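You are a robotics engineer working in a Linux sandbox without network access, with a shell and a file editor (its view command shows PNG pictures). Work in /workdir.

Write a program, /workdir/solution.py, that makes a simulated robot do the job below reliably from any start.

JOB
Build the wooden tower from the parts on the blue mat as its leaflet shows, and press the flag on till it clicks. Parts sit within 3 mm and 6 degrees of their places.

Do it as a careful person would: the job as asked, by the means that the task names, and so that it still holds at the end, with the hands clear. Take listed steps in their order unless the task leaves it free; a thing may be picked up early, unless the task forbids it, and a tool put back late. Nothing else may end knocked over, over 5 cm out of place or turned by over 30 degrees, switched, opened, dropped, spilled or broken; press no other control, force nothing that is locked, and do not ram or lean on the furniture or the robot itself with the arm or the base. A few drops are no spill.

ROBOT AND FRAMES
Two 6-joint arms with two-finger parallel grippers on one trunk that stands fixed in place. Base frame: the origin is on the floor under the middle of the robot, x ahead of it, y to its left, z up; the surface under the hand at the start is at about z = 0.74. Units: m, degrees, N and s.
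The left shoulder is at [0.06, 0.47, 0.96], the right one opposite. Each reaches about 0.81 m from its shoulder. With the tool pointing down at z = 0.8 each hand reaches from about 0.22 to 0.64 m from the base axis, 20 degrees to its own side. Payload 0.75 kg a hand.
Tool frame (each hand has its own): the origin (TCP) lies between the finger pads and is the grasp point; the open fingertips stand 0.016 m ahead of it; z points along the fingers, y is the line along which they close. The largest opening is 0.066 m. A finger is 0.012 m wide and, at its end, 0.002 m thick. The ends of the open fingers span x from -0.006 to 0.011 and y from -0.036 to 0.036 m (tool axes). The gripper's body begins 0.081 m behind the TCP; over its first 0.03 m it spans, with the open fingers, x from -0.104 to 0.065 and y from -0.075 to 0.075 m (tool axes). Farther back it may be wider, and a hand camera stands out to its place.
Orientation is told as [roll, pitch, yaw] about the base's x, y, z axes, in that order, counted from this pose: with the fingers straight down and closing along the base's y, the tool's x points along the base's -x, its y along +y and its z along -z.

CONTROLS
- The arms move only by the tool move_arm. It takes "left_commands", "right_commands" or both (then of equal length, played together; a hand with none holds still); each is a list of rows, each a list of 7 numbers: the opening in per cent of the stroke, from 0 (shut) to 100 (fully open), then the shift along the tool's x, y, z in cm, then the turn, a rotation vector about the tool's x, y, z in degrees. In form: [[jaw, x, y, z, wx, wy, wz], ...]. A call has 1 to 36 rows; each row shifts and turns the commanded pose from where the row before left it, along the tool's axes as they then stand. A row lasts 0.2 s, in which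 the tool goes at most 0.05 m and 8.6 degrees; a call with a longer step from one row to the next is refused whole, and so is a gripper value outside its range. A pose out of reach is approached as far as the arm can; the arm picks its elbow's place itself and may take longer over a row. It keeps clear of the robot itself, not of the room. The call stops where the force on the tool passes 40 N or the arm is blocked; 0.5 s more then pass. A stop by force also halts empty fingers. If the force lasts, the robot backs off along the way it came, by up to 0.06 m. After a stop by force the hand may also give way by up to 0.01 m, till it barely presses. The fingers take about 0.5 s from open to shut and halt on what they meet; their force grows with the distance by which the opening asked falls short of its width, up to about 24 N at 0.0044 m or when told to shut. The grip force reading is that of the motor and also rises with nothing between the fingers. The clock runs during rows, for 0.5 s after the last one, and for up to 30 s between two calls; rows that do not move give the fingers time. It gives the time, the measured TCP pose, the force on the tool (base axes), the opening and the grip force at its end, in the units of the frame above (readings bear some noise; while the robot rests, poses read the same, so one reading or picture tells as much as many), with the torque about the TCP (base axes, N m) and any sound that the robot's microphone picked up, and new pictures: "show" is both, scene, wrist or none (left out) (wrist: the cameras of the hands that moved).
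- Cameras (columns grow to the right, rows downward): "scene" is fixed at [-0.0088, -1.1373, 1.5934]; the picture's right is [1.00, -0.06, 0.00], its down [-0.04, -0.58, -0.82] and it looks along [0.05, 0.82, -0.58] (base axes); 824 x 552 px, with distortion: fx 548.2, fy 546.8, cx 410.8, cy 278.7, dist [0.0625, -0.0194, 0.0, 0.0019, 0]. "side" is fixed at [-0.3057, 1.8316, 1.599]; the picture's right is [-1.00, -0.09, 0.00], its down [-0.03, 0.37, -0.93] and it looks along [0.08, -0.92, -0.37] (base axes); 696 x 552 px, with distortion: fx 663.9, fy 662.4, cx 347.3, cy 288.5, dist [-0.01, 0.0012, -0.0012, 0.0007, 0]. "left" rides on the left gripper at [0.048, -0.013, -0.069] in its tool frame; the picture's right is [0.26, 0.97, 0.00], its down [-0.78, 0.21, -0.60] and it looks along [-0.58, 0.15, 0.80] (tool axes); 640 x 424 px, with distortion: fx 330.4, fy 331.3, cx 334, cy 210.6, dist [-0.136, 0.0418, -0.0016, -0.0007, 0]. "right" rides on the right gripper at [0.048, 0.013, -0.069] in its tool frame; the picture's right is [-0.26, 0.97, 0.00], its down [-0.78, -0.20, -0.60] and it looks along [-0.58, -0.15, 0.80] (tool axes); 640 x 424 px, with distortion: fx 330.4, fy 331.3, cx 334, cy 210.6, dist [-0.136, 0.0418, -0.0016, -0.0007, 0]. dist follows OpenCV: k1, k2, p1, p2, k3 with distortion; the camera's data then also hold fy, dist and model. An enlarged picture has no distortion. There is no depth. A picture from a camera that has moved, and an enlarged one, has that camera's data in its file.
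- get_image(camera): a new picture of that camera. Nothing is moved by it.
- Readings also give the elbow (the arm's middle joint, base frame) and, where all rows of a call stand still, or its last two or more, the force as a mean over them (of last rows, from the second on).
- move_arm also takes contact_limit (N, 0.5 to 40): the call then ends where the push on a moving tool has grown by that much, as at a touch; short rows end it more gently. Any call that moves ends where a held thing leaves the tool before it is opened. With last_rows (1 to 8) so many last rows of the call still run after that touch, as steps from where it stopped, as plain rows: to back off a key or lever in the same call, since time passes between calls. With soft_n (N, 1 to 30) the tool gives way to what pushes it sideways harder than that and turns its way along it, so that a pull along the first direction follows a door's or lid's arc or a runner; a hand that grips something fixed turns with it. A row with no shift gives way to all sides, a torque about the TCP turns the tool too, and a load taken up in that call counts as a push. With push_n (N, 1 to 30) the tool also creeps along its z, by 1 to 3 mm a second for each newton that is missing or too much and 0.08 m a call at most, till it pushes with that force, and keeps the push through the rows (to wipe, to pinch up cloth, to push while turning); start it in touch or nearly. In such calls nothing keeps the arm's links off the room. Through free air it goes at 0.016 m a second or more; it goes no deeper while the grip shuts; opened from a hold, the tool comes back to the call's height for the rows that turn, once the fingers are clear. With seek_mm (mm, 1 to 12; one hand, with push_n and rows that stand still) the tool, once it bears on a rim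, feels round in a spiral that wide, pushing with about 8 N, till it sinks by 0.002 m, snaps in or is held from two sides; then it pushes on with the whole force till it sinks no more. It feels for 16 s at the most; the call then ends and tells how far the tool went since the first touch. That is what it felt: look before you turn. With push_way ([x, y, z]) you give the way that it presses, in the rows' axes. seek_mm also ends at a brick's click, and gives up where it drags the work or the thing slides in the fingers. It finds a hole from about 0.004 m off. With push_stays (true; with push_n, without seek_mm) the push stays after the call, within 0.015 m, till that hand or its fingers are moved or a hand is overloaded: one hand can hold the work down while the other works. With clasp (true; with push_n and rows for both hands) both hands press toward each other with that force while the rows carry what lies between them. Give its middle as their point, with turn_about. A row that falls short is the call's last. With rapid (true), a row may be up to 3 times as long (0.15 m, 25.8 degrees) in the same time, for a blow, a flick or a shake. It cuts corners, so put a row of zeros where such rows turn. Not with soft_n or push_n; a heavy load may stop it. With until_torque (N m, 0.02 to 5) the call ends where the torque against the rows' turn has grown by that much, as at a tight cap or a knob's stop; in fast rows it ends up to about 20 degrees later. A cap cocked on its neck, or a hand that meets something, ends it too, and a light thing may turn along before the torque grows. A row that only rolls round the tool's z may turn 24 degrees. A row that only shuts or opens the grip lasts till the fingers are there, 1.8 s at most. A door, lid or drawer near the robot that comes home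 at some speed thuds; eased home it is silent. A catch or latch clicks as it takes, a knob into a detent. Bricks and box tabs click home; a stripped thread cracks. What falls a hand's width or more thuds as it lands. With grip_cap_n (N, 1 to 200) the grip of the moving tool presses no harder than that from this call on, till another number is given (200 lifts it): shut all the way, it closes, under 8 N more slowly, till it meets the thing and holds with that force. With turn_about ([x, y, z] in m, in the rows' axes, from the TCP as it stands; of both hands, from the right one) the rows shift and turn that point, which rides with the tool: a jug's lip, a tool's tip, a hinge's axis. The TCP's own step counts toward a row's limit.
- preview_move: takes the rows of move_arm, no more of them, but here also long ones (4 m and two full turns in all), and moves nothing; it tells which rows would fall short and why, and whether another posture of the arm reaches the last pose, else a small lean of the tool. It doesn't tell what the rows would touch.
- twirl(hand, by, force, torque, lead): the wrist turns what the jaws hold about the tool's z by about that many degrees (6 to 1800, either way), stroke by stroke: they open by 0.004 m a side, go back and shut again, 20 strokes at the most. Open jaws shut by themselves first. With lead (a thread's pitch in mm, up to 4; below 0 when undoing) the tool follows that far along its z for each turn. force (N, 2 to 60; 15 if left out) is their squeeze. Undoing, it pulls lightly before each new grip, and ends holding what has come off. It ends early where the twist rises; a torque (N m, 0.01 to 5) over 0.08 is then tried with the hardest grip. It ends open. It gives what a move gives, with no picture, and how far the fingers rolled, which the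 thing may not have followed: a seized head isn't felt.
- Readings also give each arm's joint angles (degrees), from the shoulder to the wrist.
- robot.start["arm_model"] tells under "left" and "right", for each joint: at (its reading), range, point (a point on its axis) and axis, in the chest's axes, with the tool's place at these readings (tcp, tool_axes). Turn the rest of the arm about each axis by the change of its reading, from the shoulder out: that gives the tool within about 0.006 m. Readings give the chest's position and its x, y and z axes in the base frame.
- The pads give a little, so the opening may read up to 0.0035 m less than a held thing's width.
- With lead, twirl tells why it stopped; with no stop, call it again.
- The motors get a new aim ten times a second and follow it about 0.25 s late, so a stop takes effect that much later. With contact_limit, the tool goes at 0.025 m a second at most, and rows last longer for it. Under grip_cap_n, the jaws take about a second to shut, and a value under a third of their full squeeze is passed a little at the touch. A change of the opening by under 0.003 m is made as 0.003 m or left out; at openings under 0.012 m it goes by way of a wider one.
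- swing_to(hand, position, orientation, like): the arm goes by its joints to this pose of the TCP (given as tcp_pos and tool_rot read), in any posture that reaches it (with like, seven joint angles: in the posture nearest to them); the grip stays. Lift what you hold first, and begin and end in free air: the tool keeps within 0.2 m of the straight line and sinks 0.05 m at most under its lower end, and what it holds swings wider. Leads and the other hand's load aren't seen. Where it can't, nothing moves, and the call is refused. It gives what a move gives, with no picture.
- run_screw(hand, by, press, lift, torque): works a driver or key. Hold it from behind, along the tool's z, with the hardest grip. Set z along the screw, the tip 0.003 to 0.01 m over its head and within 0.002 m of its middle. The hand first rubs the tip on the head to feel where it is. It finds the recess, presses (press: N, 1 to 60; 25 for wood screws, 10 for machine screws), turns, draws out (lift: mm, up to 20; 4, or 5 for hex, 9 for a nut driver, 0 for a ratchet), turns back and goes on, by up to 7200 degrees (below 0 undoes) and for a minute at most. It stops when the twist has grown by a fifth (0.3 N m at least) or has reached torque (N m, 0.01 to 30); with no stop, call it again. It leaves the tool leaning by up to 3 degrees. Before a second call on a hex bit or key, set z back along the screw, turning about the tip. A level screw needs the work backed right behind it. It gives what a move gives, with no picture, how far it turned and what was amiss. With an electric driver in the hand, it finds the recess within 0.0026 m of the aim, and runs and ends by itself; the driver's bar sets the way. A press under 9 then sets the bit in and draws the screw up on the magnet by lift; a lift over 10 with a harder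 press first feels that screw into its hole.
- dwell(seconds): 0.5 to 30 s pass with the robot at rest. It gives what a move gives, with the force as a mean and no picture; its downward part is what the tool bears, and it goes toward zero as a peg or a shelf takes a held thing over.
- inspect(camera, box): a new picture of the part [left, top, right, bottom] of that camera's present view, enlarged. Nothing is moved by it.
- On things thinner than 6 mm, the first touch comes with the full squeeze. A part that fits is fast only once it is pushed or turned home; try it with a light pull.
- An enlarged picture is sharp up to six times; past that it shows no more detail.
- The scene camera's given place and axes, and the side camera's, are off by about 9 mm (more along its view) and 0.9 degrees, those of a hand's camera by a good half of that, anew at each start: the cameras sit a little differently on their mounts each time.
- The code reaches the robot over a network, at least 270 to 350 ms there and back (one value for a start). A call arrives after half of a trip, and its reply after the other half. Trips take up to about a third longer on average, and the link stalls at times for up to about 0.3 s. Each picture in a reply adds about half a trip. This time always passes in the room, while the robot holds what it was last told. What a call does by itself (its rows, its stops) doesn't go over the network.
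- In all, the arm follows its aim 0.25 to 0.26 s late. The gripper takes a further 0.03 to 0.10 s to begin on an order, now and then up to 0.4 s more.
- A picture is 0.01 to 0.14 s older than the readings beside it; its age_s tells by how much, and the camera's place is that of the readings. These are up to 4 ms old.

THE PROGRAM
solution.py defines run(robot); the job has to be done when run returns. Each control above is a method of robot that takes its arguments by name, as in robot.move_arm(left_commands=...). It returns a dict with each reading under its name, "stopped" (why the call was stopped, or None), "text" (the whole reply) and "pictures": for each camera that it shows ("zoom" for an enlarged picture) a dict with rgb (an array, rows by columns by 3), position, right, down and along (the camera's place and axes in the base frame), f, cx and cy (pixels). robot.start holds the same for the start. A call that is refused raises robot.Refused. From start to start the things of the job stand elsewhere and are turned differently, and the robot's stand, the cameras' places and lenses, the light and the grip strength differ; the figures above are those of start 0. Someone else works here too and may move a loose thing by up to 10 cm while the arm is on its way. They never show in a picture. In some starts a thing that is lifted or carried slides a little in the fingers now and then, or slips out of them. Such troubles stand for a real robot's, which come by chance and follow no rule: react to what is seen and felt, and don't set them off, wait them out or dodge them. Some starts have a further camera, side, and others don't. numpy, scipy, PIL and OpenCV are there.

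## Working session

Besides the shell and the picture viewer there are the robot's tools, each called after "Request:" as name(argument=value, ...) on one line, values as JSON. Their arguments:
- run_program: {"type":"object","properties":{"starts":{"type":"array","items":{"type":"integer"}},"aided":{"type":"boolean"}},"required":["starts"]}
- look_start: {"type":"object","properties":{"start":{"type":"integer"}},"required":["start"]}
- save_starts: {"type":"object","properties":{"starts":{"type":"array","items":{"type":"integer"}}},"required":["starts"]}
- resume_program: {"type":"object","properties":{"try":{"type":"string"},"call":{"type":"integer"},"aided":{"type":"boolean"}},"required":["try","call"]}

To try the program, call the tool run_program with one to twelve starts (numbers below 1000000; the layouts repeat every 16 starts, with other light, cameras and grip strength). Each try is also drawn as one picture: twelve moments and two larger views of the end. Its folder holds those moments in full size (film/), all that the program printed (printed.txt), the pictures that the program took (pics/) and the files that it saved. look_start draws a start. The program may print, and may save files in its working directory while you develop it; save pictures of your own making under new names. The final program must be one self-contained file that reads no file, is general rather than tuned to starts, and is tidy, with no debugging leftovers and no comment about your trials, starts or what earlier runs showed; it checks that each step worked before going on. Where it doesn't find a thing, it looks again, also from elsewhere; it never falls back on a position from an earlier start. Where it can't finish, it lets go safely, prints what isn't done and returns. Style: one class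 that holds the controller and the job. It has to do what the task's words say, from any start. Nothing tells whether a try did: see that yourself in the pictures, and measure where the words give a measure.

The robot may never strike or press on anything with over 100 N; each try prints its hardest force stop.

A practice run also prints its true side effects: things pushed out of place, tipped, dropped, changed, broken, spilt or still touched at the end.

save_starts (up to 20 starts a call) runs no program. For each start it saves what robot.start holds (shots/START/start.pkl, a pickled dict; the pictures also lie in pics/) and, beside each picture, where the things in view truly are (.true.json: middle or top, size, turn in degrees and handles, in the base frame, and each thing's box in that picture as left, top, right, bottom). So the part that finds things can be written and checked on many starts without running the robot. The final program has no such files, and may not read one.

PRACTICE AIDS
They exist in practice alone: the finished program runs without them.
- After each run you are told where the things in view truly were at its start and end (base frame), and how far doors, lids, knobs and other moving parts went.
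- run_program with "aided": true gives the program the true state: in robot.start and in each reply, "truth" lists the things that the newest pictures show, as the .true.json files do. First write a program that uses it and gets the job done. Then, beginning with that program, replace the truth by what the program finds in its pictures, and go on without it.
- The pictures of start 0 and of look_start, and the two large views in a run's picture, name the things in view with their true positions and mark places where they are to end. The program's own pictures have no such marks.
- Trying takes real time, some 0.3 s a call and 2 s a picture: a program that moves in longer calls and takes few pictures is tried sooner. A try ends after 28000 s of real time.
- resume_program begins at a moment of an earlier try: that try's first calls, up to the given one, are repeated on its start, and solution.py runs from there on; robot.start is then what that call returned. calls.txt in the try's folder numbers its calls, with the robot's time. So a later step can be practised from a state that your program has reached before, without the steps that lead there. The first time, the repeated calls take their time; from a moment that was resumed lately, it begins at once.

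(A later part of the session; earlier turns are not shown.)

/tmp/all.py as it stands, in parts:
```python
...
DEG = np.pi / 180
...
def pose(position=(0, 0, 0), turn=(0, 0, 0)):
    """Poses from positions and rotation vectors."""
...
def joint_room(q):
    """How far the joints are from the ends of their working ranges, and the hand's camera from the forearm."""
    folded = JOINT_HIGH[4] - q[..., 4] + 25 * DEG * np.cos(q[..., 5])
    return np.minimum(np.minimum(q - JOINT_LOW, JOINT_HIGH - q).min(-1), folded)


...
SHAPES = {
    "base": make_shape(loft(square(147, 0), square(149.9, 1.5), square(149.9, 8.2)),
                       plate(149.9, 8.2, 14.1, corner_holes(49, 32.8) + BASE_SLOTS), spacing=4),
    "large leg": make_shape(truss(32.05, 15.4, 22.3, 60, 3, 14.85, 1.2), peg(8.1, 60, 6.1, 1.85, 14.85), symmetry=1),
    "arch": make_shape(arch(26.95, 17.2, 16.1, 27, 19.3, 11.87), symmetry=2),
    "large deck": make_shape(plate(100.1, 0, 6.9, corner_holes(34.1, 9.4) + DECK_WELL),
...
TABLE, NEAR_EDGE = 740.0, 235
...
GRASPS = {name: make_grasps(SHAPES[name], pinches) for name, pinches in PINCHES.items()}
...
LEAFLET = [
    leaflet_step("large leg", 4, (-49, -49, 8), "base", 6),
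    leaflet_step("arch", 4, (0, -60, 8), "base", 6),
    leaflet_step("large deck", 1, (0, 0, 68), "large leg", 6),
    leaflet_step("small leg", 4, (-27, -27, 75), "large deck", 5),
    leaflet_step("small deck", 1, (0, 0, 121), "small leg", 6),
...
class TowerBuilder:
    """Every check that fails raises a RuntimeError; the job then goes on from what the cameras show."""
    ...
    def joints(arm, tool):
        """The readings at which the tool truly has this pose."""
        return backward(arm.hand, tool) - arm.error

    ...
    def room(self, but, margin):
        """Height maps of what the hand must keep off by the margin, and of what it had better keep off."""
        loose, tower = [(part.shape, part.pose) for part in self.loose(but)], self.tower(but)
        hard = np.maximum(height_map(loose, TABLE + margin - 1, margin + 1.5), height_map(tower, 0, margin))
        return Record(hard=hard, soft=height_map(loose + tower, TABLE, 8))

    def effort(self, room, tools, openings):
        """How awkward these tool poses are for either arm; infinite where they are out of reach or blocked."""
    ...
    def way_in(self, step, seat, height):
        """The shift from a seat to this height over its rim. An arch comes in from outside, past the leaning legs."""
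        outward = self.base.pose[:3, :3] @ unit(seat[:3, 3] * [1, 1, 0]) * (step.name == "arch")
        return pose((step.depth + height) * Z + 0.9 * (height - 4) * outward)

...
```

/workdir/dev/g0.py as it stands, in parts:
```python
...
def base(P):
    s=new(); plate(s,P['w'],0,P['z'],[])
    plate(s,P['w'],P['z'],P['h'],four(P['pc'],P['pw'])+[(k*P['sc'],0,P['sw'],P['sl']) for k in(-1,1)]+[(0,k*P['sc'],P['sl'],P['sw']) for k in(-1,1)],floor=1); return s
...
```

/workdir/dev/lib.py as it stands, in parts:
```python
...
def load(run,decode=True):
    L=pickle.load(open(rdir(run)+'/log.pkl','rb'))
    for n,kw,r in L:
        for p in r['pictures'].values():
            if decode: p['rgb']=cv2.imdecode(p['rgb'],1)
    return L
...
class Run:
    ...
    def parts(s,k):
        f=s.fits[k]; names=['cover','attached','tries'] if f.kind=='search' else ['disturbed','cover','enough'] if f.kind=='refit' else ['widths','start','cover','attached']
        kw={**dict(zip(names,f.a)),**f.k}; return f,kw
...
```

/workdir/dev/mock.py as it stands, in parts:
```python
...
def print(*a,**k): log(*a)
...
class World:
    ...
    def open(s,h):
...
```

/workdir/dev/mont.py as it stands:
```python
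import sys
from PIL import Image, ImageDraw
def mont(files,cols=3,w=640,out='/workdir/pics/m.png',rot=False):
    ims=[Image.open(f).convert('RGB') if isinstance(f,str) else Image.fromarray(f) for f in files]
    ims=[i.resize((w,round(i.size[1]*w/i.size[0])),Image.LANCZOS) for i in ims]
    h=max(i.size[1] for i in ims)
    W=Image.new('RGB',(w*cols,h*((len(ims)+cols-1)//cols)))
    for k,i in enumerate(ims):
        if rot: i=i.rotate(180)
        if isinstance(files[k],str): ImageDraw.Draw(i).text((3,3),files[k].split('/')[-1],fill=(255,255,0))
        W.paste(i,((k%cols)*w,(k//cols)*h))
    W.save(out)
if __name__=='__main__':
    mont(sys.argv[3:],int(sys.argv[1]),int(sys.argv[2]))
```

View /workdir/runs/031_start107/film.png

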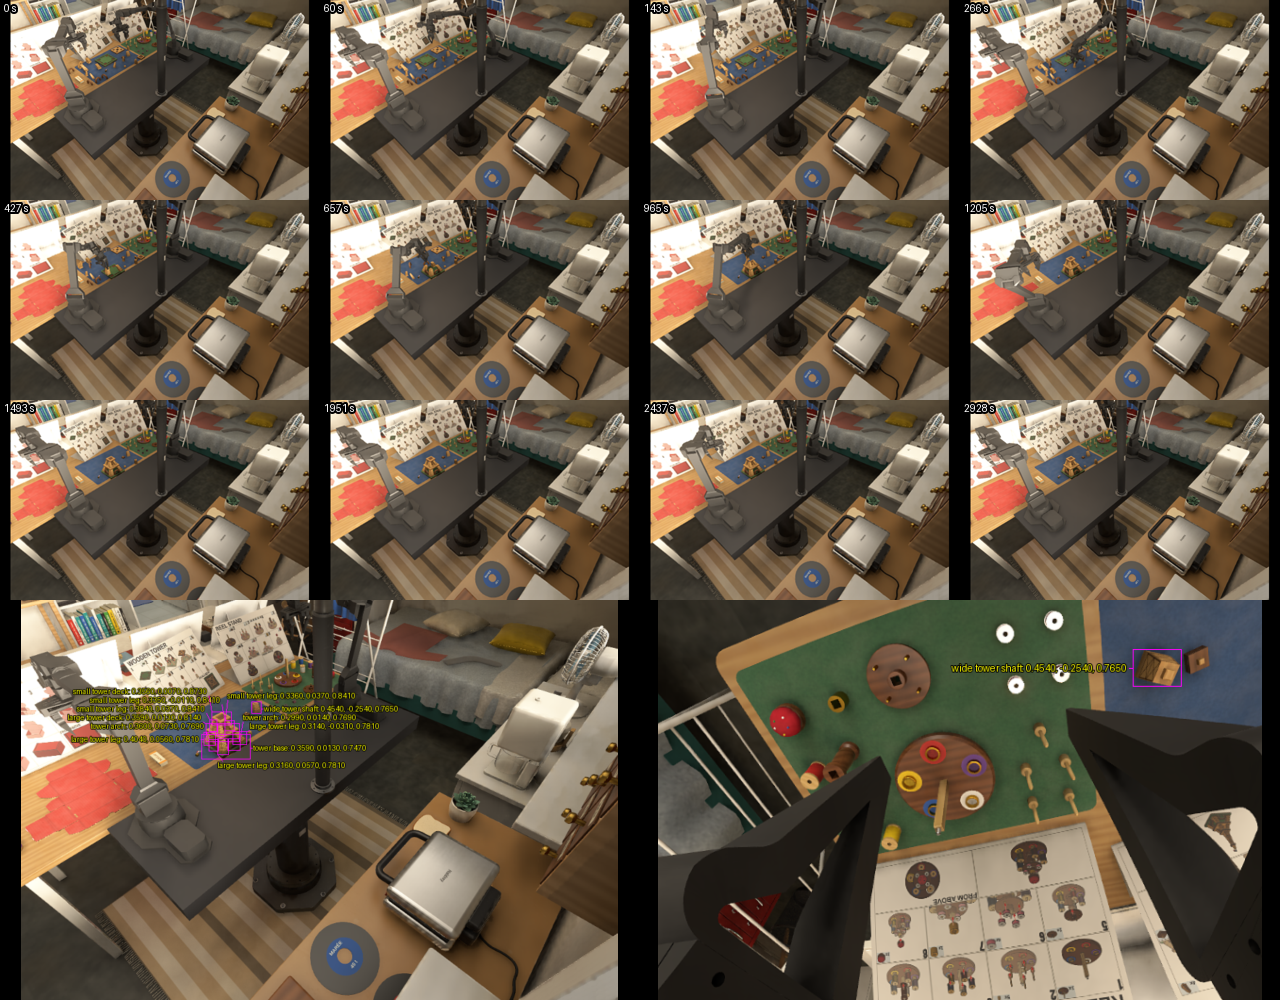

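```bash
cd /workdir; sed -n '/^def candidates/,$p' src/c_vision.py; sed -n 1,265p src/e_ctrl.py
```

```text
def candidates(view, shape, rests, middle, reach, level, count):
    """The likeliest poses of a shape that rests within reach of the middle; level gives the height below it."""
    scale = pixels_per_mm(view, middle)
    pitch = max(3.6 / scale, shape.radius / 20, 1.5)
    spots = grid(*[np.arange(-reach, reach, pitch)] * 2, [0]) + middle
    spots[:, 2] = level(spots)
    spots = spots[in_picture(view, project(view, spots + shape.centre[2] * Z)[0], 12)]
    span = span_of(shape, np.eye(4))
    turns = [spin(Z, yaw) @ rest for rest in rests for yaw in (
        np.arange(0, 2 * np.pi / len(shape.alike), 2 * pitch / span) if rest[2, 2] > 0.99 else
        np.arange(0, 2 * np.pi, 2 * pitch / shape.radius))]
    tiles = np.round((spots - middle) / 150) @ [100, 1, 0]
    best, which, found = np.zeros(len(spots)), np.zeros(len(spots), int), []
    for inside in (tiles == tile for tile in np.unique(tiles)):
        centre, slack = spots[inside].mean(0), int(pitch * scale) | 1
        scores = [rate(view, edge_points(view, [(shape, pose(centre) @ turn)]), spots[inside] - centre, slack)
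                  for turn in turns]
        best[inside], which[inside] = np.max(scores, 0), np.argmax(scores, 0)
    while len(found) < count and best.any():
        k = best.argmax()
        found.append(pose(spots[k]) @ turns[which[k]])
        best[np.linalg.norm(spots - spots[k], axis=1) < 0.5 * span] = 0
    return found


# ---------------------------------------------------------------- the controller and the job

FRICTION = np.array([0.29, 0.27, 0.21, 0.04, 0.06, 0.26]) * DEG
COMPLIANCE = np.array([0, 1, 1.1, 6, 1.8, 0]) * DEG / 100
STIFFNESS = np.array([200, 350, 430, 50, 120, 25]) * 1000.0
PARKED = np.array([0, -12, 100, 0, 92, 0]) * DEG
SIGHT_LINE = unit(np.array([0, -0.3, 1]))
MOST_ACTIONS, MOST_SETBACKS = 200, 25
HARDEST_PRESS = 31
HOLE_YAWS = [degrees * DEG for degrees in range(15, 90, 15)]
QUARTER_TURNS = spin(Z, np.arange(4) * np.pi / 2)


def leaflet_step(name, count, seat, below, depth):
    """The part, its seats on the base, the parts that carry it, and how deep it engages."""
    return Record(name=name, seats=QUARTER_TURNS[:count] @ pose(seat), below=below, depth=depth)


LEAFLET = [
    leaflet_step("large leg", 4, (-49, -49, 8), "base", 6),
    leaflet_step("arch", 4, (0, -60, 8), "base", 6),
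    leaflet_step("large deck", 1, (0, 0, 68), "large leg", 6),
    leaflet_step("small leg", 4, (-27, -27, 75), "large deck", 5),
    leaflet_step("small deck", 1, (0, 0, 121), "small leg", 6),
    leaflet_step("wide shaft", 1, (0, 0, 128), "small deck", 5),
    leaflet_step("middle shaft", 1, (0, 0, 170), "wide shaft", 8),
    leaflet_step("narrow shaft", 1, (0, 0, 208), "middle shaft", 8),
    leaflet_step("cabin", 1, (0, 0, 242), "narrow shaft", 8),
    leaflet_step("dome", 1, (0, 0, 254), "cabin", 7),
    leaflet_step("flag", 1, (0, 0, 271), "dome", 6),
]

# The distances, yaws and tilts from which each hand looks at the base to calibrate itself.
CALIBRATION_VIEWS = [(330, -45, 10), (250, -70, 25), (250, 0, 5), (280, 30, 25), (260, -40, -10)]

# Where the hands look over the table, and what they look for: groups of ways in which a part may lie,
# within what spread, and the least score that is believed.
WIDE_STATIONS = [(370, 135), (370, 355), (590, 355), (590, 135)]
CLOSE_STATIONS = [(x, y) for x, ys in ((310, (70, 240, 410)), (470, (430, 250, 70)), (650, (80, 250, 420))) for y in ys]
LAID_OUT = Record(rests=lambda name: [RESTS[name][1:3] if name == "flag" else RESTS[name][:1]],
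                  spread=[2, 2, 2, 0.01, 0.01, 0.05], least=0.68)
FALLEN = Record(rests=lambda name: [[rest] for rest in RESTS[name]], spread=[2, 2, 2, 0.05, 0.05, 0.05], least=0.64)
LEANING = Record(rests=lambda name: [[rest] + tipped(SHAPES[name], [rest], (20, 40), 6) for rest in RESTS[name]],
                 spread=[3, 3, 4, 0.12, 0.12, 0.12], least=0.6)


def sag(hand, q):
    """By how much the joints must be aimed beyond q to bear the arm's weight there."""
    frames = arm_poses(hand, q[..., None, :] + 1e-6 * np.eye(7, 6))
    energy = sum(share * frame[..., 2, 3] for share, frame in zip((0.17, 0.105, 0.065), frames))
    return COMPLIANCE * (energy[..., :6] - energy[..., 6:]) / 1e-6


def turned_like(at, other):
    """Of the four poses in which a square thing looks the same, the one that is turned most like the other."""
    return min(at @ QUARTER_TURNS, key=lambda turned: abs(heading(turned @ inv(other))))


def new_part(name):
    """A part has a pose while its place on the table is known, and a seat once it is in the tower."""
    return Record(name=name, shape=SHAPES[name], pose=None, seat=None, failures=0)


class TowerBuilder:
    """Every check that fails raises a RuntimeError; the job then goes on from what the cameras show."""

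    def __init__(self, robot):
        self.robot = robot
        self.arms = {hand: Record(hand=hand, error=np.zeros(6), jaw=FULL_OPENING, held=None, parked=True)
                     for hand in HANDS}
        self.base, self.parts = new_part("base"), [new_part(step.name) for step in LEAFLET for _ in step.seats]
        self.base.seat = np.eye(4)
        self.blue, self.clutter = np.zeros(MAP_SIZE, bool), np.full(MAP_SIZE, TABLE, "f4")
        self.mat = self.site = self.lost_at = None
        self.base_lost = self.search_due = self.audit_due = self.clicked = False
        self.lean, self.setbacks = leans([]), 0
        self.note(robot.start)

    # ------------------------------------------------------------ what stands where

    def built(self):
        return [part for part in self.parts if part.seat is not None]

    def unbuilt(self):
        return [part.name for part in self.parts if part.seat is None]

    def loose(self, but=None):
        return [part for part in self.parts if part.pose is not None and part is not but]

    def missing(self):
        return [part for part in self.parts if part.pose is None and part.seat is None
                and all(arm.held is not part for arm in self.arms.values())]

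    def perched(self):
        """The loose parts that lie on the tower, the highest first."""
        back = inv(self.base.pose)
        parts = [part for part in self.loose() if abs(centre_of(part.shape, back @ part.pose)[:2]).max() < 75]
        return sorted(parts, key=lambda part: -part.pose[2, 3])

    def tower(self, but=None):
        parts = [self.base] + self.built() if self.base.pose is not None else []
        return [(part.shape, self.base.pose @ part.seat) for part in parts if part is not but]

    def bodies(self, but=None):
        return self.tower(but) + [(part.shape, part.pose) for part in self.loose(but)]

    def lose(self, part, at):
        """Notes that a part, or the base, is no longer at this pose and has to be looked for."""
        if part is self.base:
            self.base_lost, self.site = True, None
        else:
            part.pose, self.lost_at, self.search_due = None, np.r_[at[:2, 3], TABLE], True

    def airspace(self):
        """The heights that a travelling hand keeps above."""
        return np.maximum(height_map(self.bodies(), TABLE, 18), self.clutter)

    # ------------------------------------------------------------ moving

    def note(self, reading):
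        for hand, arm in self.arms.items():
            arm.q, arm.opening = read_joints(reading, hand), reading[hand + "_width"] * 1000
        flag_is_due = all(part.seat is not None for part in self.parts[:-1])
        self.clicked |= flag_is_due and any(word in reading.get("heard", "") for word in ("snap", "click"))
        self.reading = reading
        return reading

    @staticmethod
    def tool(arm):
        """Where the tool truly is."""
        return forward(arm.hand, arm.q + arm.error)

    @staticmethod
    def joints(arm, tool):
        """The readings at which the tool truly has this pose."""
        return backward(arm.hand, tool) - arm.error

    def reachable(self, arm, tools):
        """Like joints, for poses that the tool is about to take."""
        q = self.joints(arm, tools)
        if joint_room(q).min() < -5 * DEG:
            raise RuntimeError(f"the {arm.hand} hand cannot reach that far")
        return q

    def anchor(self, arm):
        """Makes the commanded pose, from which all rows count, a known one: the present pose, or one close by."""
        for share in (0, 0.02, 0.05, 0.12):
            arm.aim = self.aims(arm, arm.q, 0) + share * (PARKED - arm.q)
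            arm.command, like = forward(arm.hand, arm.aim), list(self.reading[arm.hand + "_joint angles"])
            turn = Rotation.from_rotvec(rotvec(arm.command @ POINTING_DOWN)).as_euler("xyz", degrees=True)
            with contextlib.suppress(self.robot.Refused):
                return self.note(self.robot.swing_to(hand=arm.hand, position=(arm.command[:3, 3] / 1000).tolist(),
                                                     orientation=turn.tolist(), like=like))
        raise LookupError(f"the {arm.hand} arm is stuck")

    def play(self, arm, rows):
        """Plays rows of move_arm. Returns the reason if they were not carried out as given."""
        try:
            reading = self.note(self.robot.move_arm(**{arm.hand + "_commands": rows.tolist()}))
        except self.robot.Refused as refusal:
            return f"refused: {refusal}"
        return reading["stopped"] or ("a pose is out of reach" if "out of reach" in reading["text"] else None)

    @staticmethod
    def rows_to(arm, aim):
        """Rows that lead the commanded pose to these joint angles. Each makes up for the rounding of the last."""
        way = offset(arm.command, forward(arm.hand, aim))
        count = int(np.ceil(max(np.linalg.norm(way[:3]) / 45, np.linalg.norm(way[3:]) / (8 * DEG), 1)))
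        for target in forward(arm.hand, np.linspace(arm.aim, aim, count + 1)[1:]):
            step = inv(arm.command) @ target
            shift, turn = (step[:3, 3] / 10).round(2), (rotvec(step) / DEG).round(2)
            arm.command = arm.command @ pose(10 * shift, turn * DEG)
            yield np.r_[np.clip(100 * arm.jaw / FULL_OPENING, 0, 100), shift, turn]
        arm.aim = aim

    def send(self, arm, aims):
        """Leads the commanded pose through these joint angles, and makes sure that all went well."""
        rows = np.array([row for aim in aims for row in self.rows_to(arm, aim)])
        for some in np.array_split(rows, -(-len(rows) // 36)):
            if stopped := self.play(arm, some):
                break
        if arm.held and arm.opening < 3:
            self.lose(arm.held, self.tool(arm))
            stopped, arm.held = f"the {arm.held.name} has slipped out", None
        if stopped:
            self.anchor(arm)
            raise RuntimeError(stopped)

    @staticmethod
    def aims(arm, q, way):
        """What to command for these readings: beyond them by the sag, and by the friction of joints going that way."""
        weight = sag(arm.hand, q)
        return q + weight + (FRICTION + 0.38 * abs(weight)) * way

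    def follow(self, arm, path):
        """Moves through these readings."""
        path = np.r_[[arm.q], path]
        way = np.sign(np.diff(path, axis=0)) * (np.ptp(path, axis=0) > 0.03 * DEG)
        aims = self.aims(arm, path, np.r_[0.8 * way[:1], way])
        self.send(arm, np.r_[aims, aims[-1:]])

    @staticmethod
    def carried(arm):
        """Points on the hand and on what it holds, in the tool's axes."""
        points = hand_points(max(arm.jaw, arm.opening))
        return np.r_[points, apply(arm.in_hand, arm.held.shape.corners)] if arm.held else points

    @staticmethod
    def ascent(arm, q):
        """Readings that take the tool straight up from q, 20 mm a step. It tilts where it must to stay in reach."""
        path, start, weight = [q], forward(arm.hand, q + arm.error), np.array([1, 1, 1, 25, 25, 25])
        low, high = np.minimum(JOINT_LOW, q), np.maximum(JOINT_HIGH, q)
        for height in np.repeat(np.arange(20, 440, 20), 2):
            miss = offset(forward(arm.hand, q + arm.error), pose(height * Z) @ start)
            slope = np.r_[jacobian(arm.hand, q + arm.error) * weight[:, None], 3 * np.eye(6)]
            q = q + lsq_linear(slope, np.r_[miss * weight, np.zeros(6)], (low - q, high - q), "bvls").x
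            path.append(q)
        return np.array(path[::2])

    def travel(self, arm, tool, alone=True):
        """Takes the tool to a pose: straight up, over all that stands in the way, and straight down."""
        def deepest(heights, path):
            path = np.r_[path, (path[1:] + path[:-1]) / 2]
            return intrusion(heights, arm_points(arm.hand, path + arm.error, self.carried(arm))).max()

        for other in self.arms.values():
            if alone and other is not arm and not other.parked:
                self.park(other)
        ascents = [self.ascent(arm, q) for q in (arm.q, self.reachable(arm, tool))]
        levels, heights, routes = np.array([self.tool(arm)[2, 3], tool[2, 3]]), self.airspace(), []
        for top in levels.min() + np.arange(0, 420, 20):
            up, down = (ascent[:1 + max(0, round((top - level) / 20))] for ascent, level in zip(ascents, levels))
            length = np.linalg.norm(offset(*forward(arm.hand, np.array([up[-1], down[-1]])))[:3])
            share = np.linspace(0, 1, 3 + int(max(length / 30, abs(down[-1] - up[-1]).max() / (6 * DEG))))
            across = up[-1] + np.outer(share - 0.1 * np.sin(2 * np.pi * share), down[-1] - up[-1])
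            routes.append((deepest(heights, across), up, across, down[::-1]))
            if routes[-1][0] < 0:
                break
        _, up, across, down = min(routes, key=lambda route: route[0])
        if deepest(height_map(self.bodies(), 0, -2), np.r_[across[1:], down]) > 0:
            raise RuntimeError("the way is blocked")
        arm.parked = False
        self.follow(arm, np.r_[up[1:], across[int(len(up) == 1):], down[int(len(down) == 1):]])

    def stroke(self, arm, tool, pace=10.0):
        """Moves the tool along a straight line, by pace in each row."""
        start = self.tool(arm)
        step = offset(start, tool)
        count = int(np.ceil(max(np.linalg.norm(step[:3]) / pace, np.linalg.norm(step[3:]) / (5 * DEG), 1)))
        self.follow(arm, self.reachable(arm, nudge(start, np.outer(np.arange(1, count + 1) / count, step))))

    def settle(self, arm, tool, point, tolerance):
        """Strokes to a pose till a point of the tool is there within the tolerances. Returns by how much it is not."""
        beyond = np.zeros(6)
        for k in range(5):
            self.stroke(arm, nudge(tool, beyond, point), 6)
            miss = offset(self.tool(arm), tool, point)
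            if (abs(miss) < np.r_[tolerance, [1.2 * DEG] * 3]).all():
                break
            beyond[:3] += 0.5 * (k > 0) * miss[:3].clip(-1.5, 1.5)
        return np.linalg.norm(miss[:3])

    def grip(self, arm, opening):
        arm.jaw = min(opening, FULL_OPENING)
        self.send(arm, [arm.aim] * 2)
```

```bash
cd /workdir/runs/031_start107; awk '{printf "%s:%s(%.0f) ", $1, substr($4,1,4), $2-p; p=$2}' calls.txt | cut -d' ' -f415-472; cd pics; python3 /workdir/dev/mont.py 5 300 $(ls *_zoom.png | awk -F_ '$1>=474 && $1<=541' | tail -25)
```

```text
415:move(5) 416:move(5) 417:move(5) 418:insp(0) 419:move(2) 420:move(2) 421:move(1) 422:move(7) 423:insp(0) 424:move(3) 425:move(2) 426:move(2) 427:move(2) 428:move(2) 429:insp(0) 430:move(2) 431:move(2) 432:insp(0) 433:move(4) 434:insp(0) 435:move(7) 436:move(5) 437:insp(0) 438:swin(3) 439:move(4) 440:insp(0) 441:move(2) 442:insp(0) 443:move(2) 444:move(2) 445:move(2) 446:move(6) 447:move(6) 448:insp(0) 449:move(3) 450:swin(1) 451:move(8) 452:move(5) 453:insp(0) 454:move(8) 455:move(5) 456:insp(0) 457:move(8) 458:move(6) 459:insp(0) 460:move(9) 461:move(6) 462:insp(0) 463:move(10) 464:move(5) 465:insp(0) 466:move(8) 467:move(5) 468:insp(0) 469:move(9) 470:move(6) 471:insp(0) 472:insp(12)
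```

View /workdir/pics/m.png

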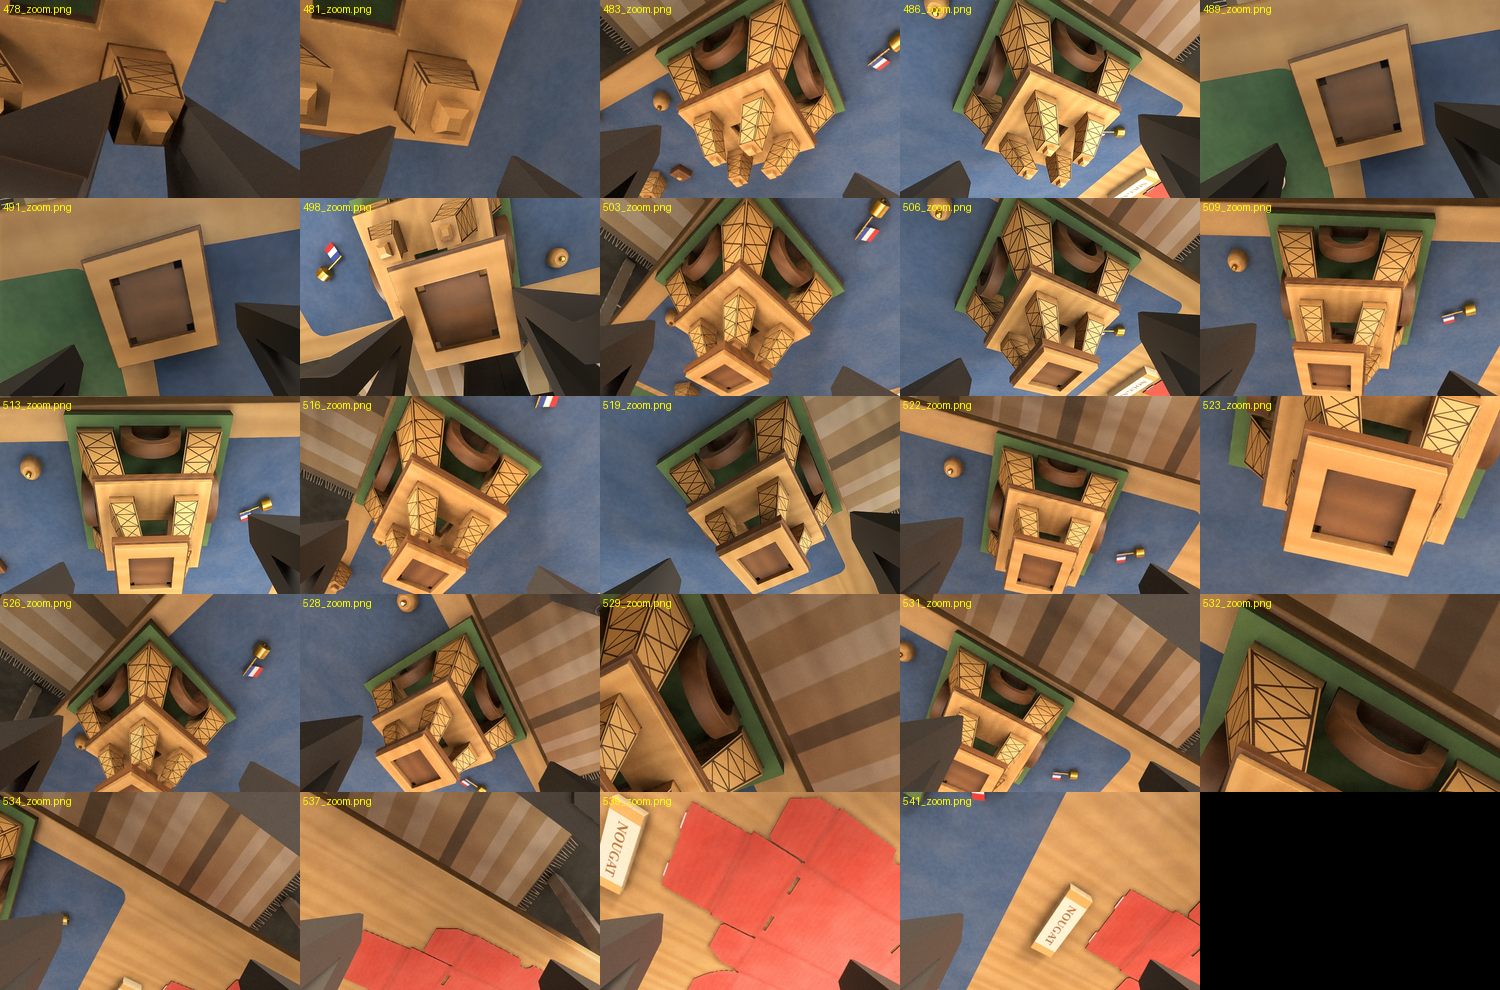

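```bash
cd /workdir; cat src/h_plan.py; cd runs/031_start106; awk '{printf "%s:%s(%.0f) ", $1, substr($4,1,1), $2-p; p=$2}' calls.txt | cut -d' ' -f200-720
```

```text
    # ------------------------------------------------------------ planning

    def map_mat(self):
        """Outlines the mat. Off it, and away from the parts, other things may stand: the farther, the taller."""
        _, labels, sizes, _ = cv2.connectedComponentsWithStats(self.blue.astype(np.uint8))
        mat = np.argwhere(labels == 1 + sizes[1:, cv2.CC_STAT_AREA].argmax()) + MAP_CORNER
        self.mat, x = outline(mat), MAP_CORNER[0] + np.arange(MAP_SIZE[0])[:, None]
        away = distance_from(self.mat | (height_map(self.bodies(), 0, 15) > 0) | (x < mat[:, 0].min()))
        self.clutter = (TABLE + np.minimum(1.3 * away, np.where(x > mat[:, 0].max(), 250, 130))).astype("f4")

    def room(self, but, margin):
        """Height maps of what the hand must keep off by the margin, and of what it had better keep off."""
        loose, tower = [(part.shape, part.pose) for part in self.loose(but)], self.tower(but)
        hard = np.maximum(height_map(loose, TABLE + margin - 1, margin + 1.5), height_map(tower, 0, margin))
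        return Record(hard=hard, soft=height_map(loose + tower, TABLE, 8))

    def effort(self, room, tools, openings):
        """How awkward these tool poses are for either arm; infinite where they are out of reach or blocked."""
        costs, tilt = np.full((2, len(tools)), np.inf), np.arccos(np.clip(-tools[:, 2, 2], -1, 1))
        wrists = tools[:, :3, 3] - HAND_LENGTH * tools[:, :3, 2]
        for cost, arm in zip(costs, self.arms.values()):
            able = np.flatnonzero((tilt < 65 * DEG) & (np.linalg.norm(wrists - SHOULDER[arm.hand], axis=1) < 605))
            if not len(able):
                continue
            near = tools[able]
            q = self.joints(arm, np.array([near, near @ pose(-STAND_OFF * Z), pose(40 * Z) @ near]))
            slack = joint_room(q).min(0)
            able, q, slack = (values[slack > 0.5 * DEG] for values in (able, q[0], slack))
            if not len(able):
                continue
            points, ahead = arm_points(arm.hand, q + arm.error, hand_points(openings[able])), tools[able, None, :3, 2]
            depth = np.max([intrusion(room.hard, points - back * ahead) for back in (0, 12, 24, 36)], 0)
            nearness = intrusion(room.soft, points).clip(0, 10) / 5 + intrusion(self.clutter, points).clip(0) / 12
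            cost[able] = np.where(depth > 0, np.inf, (tilt[able] / (30 * DEG)) ** 2 + 8 * DEG / slack + nearness)
        return costs

    def stops(self, part, rests, reserved=False):
        """Places on the mat, well clear of all else, for a part in each of these resting poses."""
        span = max(span_of(part.shape, rest) for rest in rests)
        clear = distance_from((height_map(self.bodies(part), 0, 0) > 0) | reserved) - span
        spots = grid(np.arange(280, 640, 10), np.arange(-450, 451, 10), [TABLE])
        spots = spots[(distance_from(~self.mat)[cells(spots)] > 15) & (clear[cells(spots)] > 10)]
        merit = clear[cells(spots)].clip(0, 25) - abs(spots[:, 0] - 340) / 15 - abs(abs(spots[:, 1]) - 150) / 40
        chosen = []
        for spot in spots[np.argsort(-merit)]:
            if len(chosen) < 12 and all(np.linalg.norm(spot - other) > 45 for other in chosen):
                chosen.append(spot)
        turns = spin(Z, np.arange(0, 360, 20) * DEG)
        return np.array([pose(spot) @ turns @ rest for spot in chosen for rest in rests]).reshape(-1, 4, 4)

    def corridor(self, site):
        """What the base sweeps on its way to a site, and the loose parts that stand in it."""
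        way = nudge(self.base.pose, np.outer(np.linspace(0, 1, 5), offset(self.base.pose, site)))
        swept = distance_from(outline(apply(way, square(150, 0)).reshape(-1, 3))) < 12
        return swept, [part for part in self.loose() if swept[cells(apply(part.pose, part.shape.points))].any()]

    def choose_site(self):
        """A place for the tower where both hands reach all seats, with few parts in the way."""
        yaw = np.round(heading(self.base.pose) / (np.pi / 2)) * np.pi / 2
        sites = pose(grid((355, 370, 385, 400, 415), (-20, 0, 20, 40, 60), [TABLE]), yaw * Z)
        return min(sites, key=lambda site: len(self.corridor(site)[1]) + site[0, 3] / 25 + abs(site[1, 3] - 20) / 40)

    def plan(self, parts, goals, grasps, may_stop=False, yaws=()):
        """The first carry of the easiest way for one of the parts to one of the goals, by way of stops where need be.

        The way has to serve also with the goals turned by any of the yaws. Returns None if there is no way.
        """
        def costs(room, poses, tools):
            return np.array([self.effort(room, at @ tools, grasps.openings) for at in poses]).reshape(-1, 2, len(tools))

        best, least = None, np.inf
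        for with_stops in (False, True)[:1 + may_stop]:
            for part in parts:
                room, sunk = self.room(part, 2), max(0, TABLE - apply(part.pose, part.shape.corners)[:, 2].min())
                start = varied(costs(room, [pose(sunk * Z) @ part.pose], grasps.tools), part.failures)
                if start.min() + with_stops * STOP_EFFORT >= least:
                    continue
                stops = self.stops(part, onward_rests(part.name, part.pose)) if with_stops else []
                to_go = finish = costs(room, goals, grasps.square_on)
                for yaw in yaws:
                    to_go = finish = np.maximum(finish, costs(room, goals @ spin(Z, yaw), grasps.square_on).min(0))
                pause = costs(room, stops, grasps.square_on)
                for _ in range(2):
                    onward = (pause + to_go.min(0, initial=np.inf)).min((1, 2), keepdims=True) + STOP_EFFORT
                    to_go = np.r_[finish, pause + onward]
                total = start + to_go
                if total.min(initial=np.inf) < least:
                    least, (target, hand, k) = total.min(), np.unravel_index(total.argmin(), total.shape)
                    best = Record(part=part, arm=self.arms[HANDS[hand]], grasp=grasps.tools[k],
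                                  square_on=grasps.square_on[k], width=grasps.widths[k], opening=grasps.openings[k],
                                  goal=[*goals, *stops][target], last=target < len(goals))
            if least < STOP_EFFORT + 2:
                break
        return best

    def makeshifts(self, part):
        """Plans that help on: to let a part tip upright, to lay it on its side, or to fetch it with a twisted grasp."""
        up, grasps = part.pose[2, 2], GRASPS[part.name]
        choices = [tipped(part.shape, [np.eye(4)], [degrees], 4) for degrees in (20, 45, 70) if up < 0.9]
        for rests in [[rest] for rest in RESTS[part.name] if up < -0.9 and abs(rest[2, 2]) < 0.5] + choices:
            yield self.plan([part], self.stops(part, rests), grasps, may_stop=True)
        goals = self.stops(part, onward_rests(part.name, part.pose)[-1:])
        if self.plan([part], goals, grasps) is None:
            for degrees in (8, 16, 24, 32):
                yield self.plan([part], goals, twisted_grasps(part.name, part.pose, degrees))

    def plan_carry(self, parts, goals, yaws=()):
        """Like plan, with a makeshift where there is no proper way. Failing that, the parts are looked for anew."""
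        grasps = GRASPS[parts[0].name]
        best = yaws and self.plan(parts, goals, grasps, True, yaws) or self.plan(parts, goals, grasps, True)
        if best:
            return best
        for makeshift in filter(None, itertools.chain(*map(self.makeshifts, parts))):
            makeshift.last = False
            return makeshift
        for part in parts:
            part.failures += 1
            self.lose(part, part.pose)
        raise (RuntimeError if parts[0].failures < 5 else LookupError)(f"there is no way to carry the {parts[0].name}")

    def handiest(self, arm, goals):
        """The index of the goal at which the held part is most easily put down, or None if all are barred."""
        costs = self.effort(self.room(arm.held, -1), goals @ inv(arm.in_hand), np.full(len(goals), arm.opening + 10))
        costs = varied(costs[HANDS.index(arm.hand)], arm.held.failures)
        return costs.argmin() if np.isfinite(costs).any() else None
200:m(2) 201:i(0) 202:m(2) 203:m(2) 204:m(2) 205:m(5) 206:i(0) 207:m(2) 208:m(1) 209:m(2) 210:m(1) 211:m(1) 212:m(2) 213:m(2) 214:m(2) 215:m(2) 216:i(0) 217:m(2) 218:m(2) 219:i(0) 220:s(2) 221:m(6) 222:m(6) 223:i(0) 224:m(2) 225:m(2) 226:m(1) 227:m(5) 228:i(0) 229:m(2) 230:m(2) 231:m(2) 232:m(2) 233:m(5) 234:m(2) 235:i(0) 236:m(2) 237:m(2) 238:i(0) 239:s(2) 240:m(4) 241:i(0) 242:m(8) 243:i(0) 244:m(6) 245:m(5) 246:i(0) 247:m(6) 248:m(5) 249:i(0) 250:i(10) 251:s(3) 252:m(4) 253:i(0) 254:m(2) 255:i(0) 256:m(2) 257:m(2) 258:m(1) 259:m(5) 260:i(0) 261:m(2) 262:m(2) 263:m(2) 264:m(2) 265:m(2) 266:i(0) 267:m(2) 268:m(2) 269:i(0) 270:m(5) 271:i(0) 272:m(6) 273:m(5) 274:i(0) 275:s(3) 276:m(5) 277:m(5) 278:i(0) 279:m(2) 280:i(0) 281:m(2) 282:m(2) 283:m(2) 284:m(6) 285:m(5) 286:i(0) 287:m(3) 288:m(2) 289:m(2) 290:m(2) 291:m(2) 292:m(5) 293:m(2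) 294:m(2) 295:m(1) 296:m(2) 297:m(2) 298:m(5) 299:m(2) 300:m(2) 301:m(1) 302:m(2) 303:m(2) 304:m(5) 305:m(2) 306:m(2) 307:m(2) 308:m(5) 309:m(2) 310:m(2) 311:m(2) 312:m(5) 313:m(2) 314:i(0) 315:m(2) 316:m(2) 317:i(0) 318:s(2) 319:m(3) 320:i(0) 321:m(2) 322:m(2) 323:m(1) 324:m(7) 325:i(0) 326:m(3) 327:m(2) 328:m(2) 329:m(2) 330:m(2) 331:m(2) 332:m(5) 333:m(1) 334:m(2) 335:m(5) 336:m(2) 337:m(2) 338:m(5) 339:m(2) 340:i(0) 341:m(2) 342:m(2) 343:i(0) 344:s(2) 345:m(6) 346:i(0) 347:m(2) 348:m(2) 349:m(2) 350:m(7) 351:i(0) 352:m(2) 353:m(2) 354:m(2) 355:m(1) 356:m(2) 357:m(2) 358:i(0) 359:m(2) 360:m(2) 361:i(0) 362:s(3) 363:m(6) 364:m(6) 365:i(0) 366:m(2) 367:i(0) 368:m(2) 369:m(2) 370:m(2) 371:m(1) 372:m(5) 373:i(0) 374:m(2) 375:m(2) 376:m(1) 377:m(2) 378:i(0) 379:m(8) 380:i(0) 381:m(6) 382:m(5) 383:i(0) 384:s(5) 385:m(5) 386:m(6) 387:i(0) 388:m(2) 389:m(2) 390:m(2) 391:m(1) 392:m(6) 393:m(6) 394:i(0) 395:m(2) 396:m(2) 397:m(1) 398:m(2) 399:i(0) 400:m(5) 401:i(0) 402:m(6) 403:m(5) 404:i(0) 405:s(5) 406:m(5) 407:m(6) 408:i(0) 409:m(2) 410:m(2) 411:m(1) 412:m(1) 413:m(1) 414:m(6) 415:m(5) 416:i(0) 417:m(2) 418:m(2) 419:m(1) 420:m(2) 421:i(0) 422:m(6) 423:i(0) 424:m(6) 425:m(5) 426:i(0) 427:s(4) 428:m(5) 429:m(5) 430:i(0) 431:m(2) 432:m(2) 433:m(2) 434:m(1) 435:m(3) 436:i(0) 437:m(2) 438:m(2) 439:m(2) 440:m(2) 441:i(0) 442:m(6) 443:i(0) 444:m(6) 445:m(5) 446:i(0) 447:s(12) 448:m(4) 449:m(5) 450:i(0) 451:m(2) 452:m(2) 453:m(1) 454:m(1) 455:m(7) 456:i(0) 457:m(2) 458:m(2) 459:m(1) 460:m(2) 461:i(0) 462:m(5) 463:i(0) 464:m(6) 465:m(5) 466:i(0) 467:s(5) 468:m(5) 469:m(6) 470:i(0) 471:m(2) 472:m(2) 473:m(2) 474:m(1) 475:m(4) 476:i(0) 477:m(2) 478:m(2) 479:m(1) 480:m(2) 481:i(0) 482:m(7) 483:i(0) 484:m(6) 485:m(4) 486:i(0) 487:s(5) 488:m(5) 489:m(6) 490:i(0) 491:m(2) 492:m(2) 493:m(2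) 494:m(1) 495:m(7) 496:m(6) 497:i(0) 498:m(2) 499:m(2) 500:m(1) 501:m(2) 502:i(0) 503:m(7) 504:i(0) 505:m(6) 506:m(5) 507:i(0) 508:s(4) 509:m(5) 510:m(8) 511:i(0) 512:m(2) 513:m(2) 514:m(2) 515:m(1) 516:m(4) 517:i(0) 518:m(2) 519:m(2) 520:m(1) 521:m(2) 522:i(0) 523:m(6) 524:i(0) 525:m(6) 526:m(5) 527:i(0) 528:s(5) 529:m(5) 530:m(6) 531:i(0) 532:m(2) 533:m(2) 534:m(1) 535:m(1) 536:m(5) 537:m(5) 538:i(0) 539:m(2) 540:m(2) 541:m(1) 542:m(2) 543:i(0) 544:m(8) 545:i(0) 546:m(6) 547:m(4) 548:i(0) 549:s(5) 550:m(4) 551:m(6) 552:i(0) 553:m(2) 554:m(2) 555:m(2) 556:m(1) 557:m(6) 558:m(5) 559:i(0) 560:m(2) 561:m(2) 562:m(2) 563:m(2) 564:i(0) 565:m(6) 566:i(0) 567:m(6) 568:m(5) 569:i(0) 570:s(5) 571:m(5) 572:m(7) 573:i(0) 574:m(2) 575:m(2) 576:m(2) 577:m(1) 578:m(6) 579:m(5) 580:i(0) 581:m(2) 582:m(2) 583:m(2) 584:m(2) 585:i(0) 586:m(6) 587:i(0) 588:m(7) 589:m(5) 590:i(0) 591:s(5) 592:m(5) 593:m(5) 594:i(0) 595:m(2) 596:m(2) 597:m(2) 598:m(1) 599:m(3) 600:i(0) 601:m(2) 602:m(2) 603:m(2) 604:m(2) 605:i(0) 606:m(5) 607:i(0) 608:m(6) 609:m(5) 610:i(0) 611:s(4) 612:m(5) 613:m(5) 614:i(0) 615:m(2) 616:m(2) 617:m(2) 618:m(1) 619:m(7) 620:i(0) 621:m(2) 622:m(2) 623:m(2) 624:m(2) 625:i(0) 626:m(6) 627:i(0) 628:m(7) 629:m(5) 630:i(0) 631:s(5) 632:m(5) 633:m(5) 634:i(0) 635:m(2) 636:m(2) 637:m(1) 638:m(1) 639:m(5) 640:m(5) 641:i(0) 642:m(2) 643:m(2) 644:m(2) 645:m(2) 646:i(0) 647:m(6) 648:i(0) 649:m(6) 650:m(4) 651:i(0) 652:s(4) 653:m(4) 654:m(6) 655:i(0) 656:m(2) 657:m(2) 658:m(2) 659:m(5) 660:m(4) 661:i(0) 662:m(2) 663:m(2) 664:m(2) 665:m(2) 666:i(0) 667:s(2) 668:m(6) 669:m(6) 670:i(0) 671:m(2) 672:m(2) 673:m(1) 674:m(2) 675:m(6) 676:i(0) 677:m(2) 678:m(2) 679:m(2) 680:m(2) 681:m(1) 682:m(2) 683:m(2) 684:m(5) 685:m(2) 686:i(0) 687:m(2) 688:m(2) 689:i(0) 690:m(6) 691:m(5) 692:i(0) 693:m(6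) 694:m(4) 695:i(0) 696:s(3) 697:m(7) 698:i(0) 699:m(2) 700:m(2) 701:m(2) 702:m(6) 703:i(0) 704:m(3) 705:m(1) 706:m(2) 707:m(2) 708:m(5) 709:m(2) 710:i(0) 711:m(2) 712:m(1) 713:m(2) 714:i(1) 715:m(6) 716:m(5) 717:i(0) 718:m(6) 719:m(4) 720:i(0)
```

```bash
cd /workdir; cat > dev/t_far.py <<'E'
exec(open('/workdir/dev/lib.py').read())
class R: start=load('28.90',False)[0][2]
b=TowerBuilder(R); step=LEAFLET[1]; G=GRASPS['arch']
for p,s in zip(b.parts[:4],LEAFLET[0].seats): p.seat=s
for x,y,yaw in [(363,-21,0),(361,23,1),(355,60,0),(385,0,0),(400,0,3),(419,16,-1),(420,-22,-3),(420,62,3),(428,20,0)]:
    b.base.pose=pose([x,y,TABLE],yaw*DEG*Z); room=b.room(b.parts[4],2); out=[]
    for k in (1,):
        seats=step.seats[k]@SHAPES['arch'].alike; seat=seats[0]
        tools=np.concatenate([b.base.pose@s@G.square_on for s in seats]); op=np.tile(G.openings,len(seats))
        c=b.effort(room,tools,op); w=b.way_in(step,seat,20)
        for h,arm in enumerate(b.arms.values()):
            ok=np.isfinite(c[h]); r=joint_room(b.joints(arm,w@tools))/DEG; r2=joint_room(b.joints(arm,pose(14*Z)@w@tools))/DEG
            o=np.argsort(c[h])[:min(ok.sum(),5)]
            out.append('%s n=%d hover>0.5: %d, (40 up) %d; best '%(arm.hand[0],ok.sum(),(ok&(r>.5)).sum(),(ok&(r2>.5)).sum())+' '.join('%.1f(%.0f)'%(c[h][i],r[i]) for i in o))
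    print((x,y),(b.base.pose@seat)[:2,3].round()); [print('   ',o) for o in out]
E
python3 dev/t_far.py
```

```text
(363, -21) [423. -21.]
    l n=6 hover>0.5: 6, (40 up) 6; best 2.3(5) 2.3(5) 2.8(10) 2.8(10) 2.9(17)
    r n=10 hover>0.5: 10, (40 up) 10; best 1.7(12) 1.7(12) 1.8(8) 1.8(8) 1.9(19)
(361, 23) [421.  24.]
    l n=10 hover>0.5: 10, (40 up) 10; best 1.7(13) 1.7(13) 1.8(11) 1.8(11) 1.9(20)
    r n=6 hover>0.5: 6, (40 up) 6; best 2.4(3) 2.4(3) 2.8(8) 2.8(8) 2.9(16)
(355, 60) [415.  60.]
    l n=14 hover>0.5: 14, (40 up) 14; best 1.5(22) 1.5(22) 1.5(21) 1.5(21) 1.8(27)
    r n=2 hover>0.5: 2, (40 up) 2; best 3.2(8) 3.2(8)
(385, 0) [445.  -0.]
    l n=6 hover>0.5: 6, (40 up) 6; best 2.3(6) 2.3(6) 2.8(10) 2.8(10) 2.9(17)
    r n=6 hover>0.5: 6, (40 up) 6; best 2.3(6) 2.3(6) 2.8(10) 2.8(10) 2.9(17)
(400, 0) [460.   3.]
    l n=6 hover>0.5: 4, (40 up) 4; best 2.6(-1) 2.6(-1) 2.9(5) 2.9(5) 2.9(15)
    r n=4 hover>0.5: 2, (40 up) 2; best 3.0(12) 3.0(12) 3.6(-7) 3.6(-7)
(419, 16) [479.  15.]
    l n=6 hover>0.5: 2, (40 up) 2; best 3.0(12) 3.0(12) 3.4(-6) 3.4(-6) 12.4(-16)
    r n=2 hover>0.5: 0, (40 up) 0; best 3.6(-2) 3.6(-2)
(420, -22) [480. -25.]
    l n=0 hover>0.5: 0, (40 up) 0; best 
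    r n=6 hover>0.5: 6, (40 up) 4; best 2.4(1) 2.4(1) 2.9(6) 2.9(6) 2.9(15)
(420, 62) [480.  65.]
    l n=10 hover>0.5: 10, (40 up) 8; best 1.8(7) 1.8(7) 2.0(16) 2.0(16) 2.0(1)
    r n=0 hover>0.5: 0, (40 up) 0; best 
(428, 20) [488.  20.]
    l n=4 hover>0.5: 2, (40 up) 2; best 3.1(11) 3.1(11) 4.2(-16) 4.2(-16)
    r n=0 hover>0.5: 0, (40 up) 0; best 
```

```bash
cd /workdir; sed -i 's/for k in (1,):/for k in range(4):/; s/for x,y,yaw in \[.*/for x,y,yaw in [(363,-21,0),(361,23,1)]:/' dev/t_far.py; sed -i "s/out.append('%s n=%d/out.append(str((b.base.pose@seat)[:2,3].round())+'%s n=%d/" dev/t_far.py; python3 dev/t_far.py; cd runs/031_start106/pics; python3 /workdir/dev/mont.py 6 250 $(ls *_zoom.png | awk -F_ '$1>=395 && $1<=500' | head -30)
```

```text
(363, -21) [303. -21.]
    [363. -81.]l n=0 hover>0.5: 0, (40 up) 0; best 
    [363. -81.]r n=16 hover>0.5: 16, (40 up) 16; best 1.4(36) 1.4(36) 1.4(35) 1.4(35) 1.7(38)
    [423. -21.]l n=6 hover>0.5: 6, (40 up) 6; best 2.3(5) 2.3(5) 2.8(10) 2.8(10) 2.9(17)
    [423. -21.]r n=10 hover>0.5: 10, (40 up) 10; best 1.7(12) 1.7(12) 1.8(8) 1.8(8) 1.9(19)
    [363.  39.]l n=16 hover>0.5: 16, (40 up) 16; best 1.4(30) 1.4(30) 1.5(29) 1.5(29) 1.8(33)
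    [363.  39.]r n=10 hover>0.5: 6, (40 up) 6; best 2.1(9) 2.1(9) 2.6(-16) 2.6(-16) 2.7(11)
    [303. -21.]l n=14 hover>0.5: 14, (40 up) 14; best 1.5(23) 1.5(23) 1.6(15) 1.6(15) 1.8(30)
    [303. -21.]r n=14 hover>0.5: 14, (40 up) 14; best 1.4(31) 1.4(31) 1.5(17) 1.5(17) 1.7(36)
(361, 23) [301.  22.]
    [362. -37.]l n=10 hover>0.5: 6, (40 up) 6; best 2.1(10) 2.1(10) 2.2(-8) 2.2(-8) 2.7(11)
    [362. -37.]r n=16 hover>0.5: 16, (40 up) 16; best 1.4(29) 1.4(29) 1.5(29) 1.5(29) 1.8(32)
    [421.  24.]l n=10 hover>0.5: 10, (40 up) 10; best 1.7(13) 1.7(13) 1.8(11) 1.8(11) 1.9(20)
    [421.  24.]r n=6 hover>0.5: 6, (40 up) 6; best 2.4(3) 2.4(3) 2.8(8) 2.8(8) 2.9(16)
    [360.  83.]l n=16 hover>0.5: 16, (40 up) 16; best 1.4(36) 1.4(36) 1.4(35) 1.4(35) 1.7(38)
    [360.  83.]r n=0 hover>0.5: 0, (40 up) 0; best 
    [301.  22.]l n=14 hover>0.5: 14, (40 up) 14; best 1.4(31) 1.4(31) 1.6(16) 1.6(16) 1.7(36)
    [301.  22.]r n=14 hover>0.5: 14, (40 up) 14; best 1.5(23) 1.5(23) 1.6(16) 1.6(16) 1.8(30)
```

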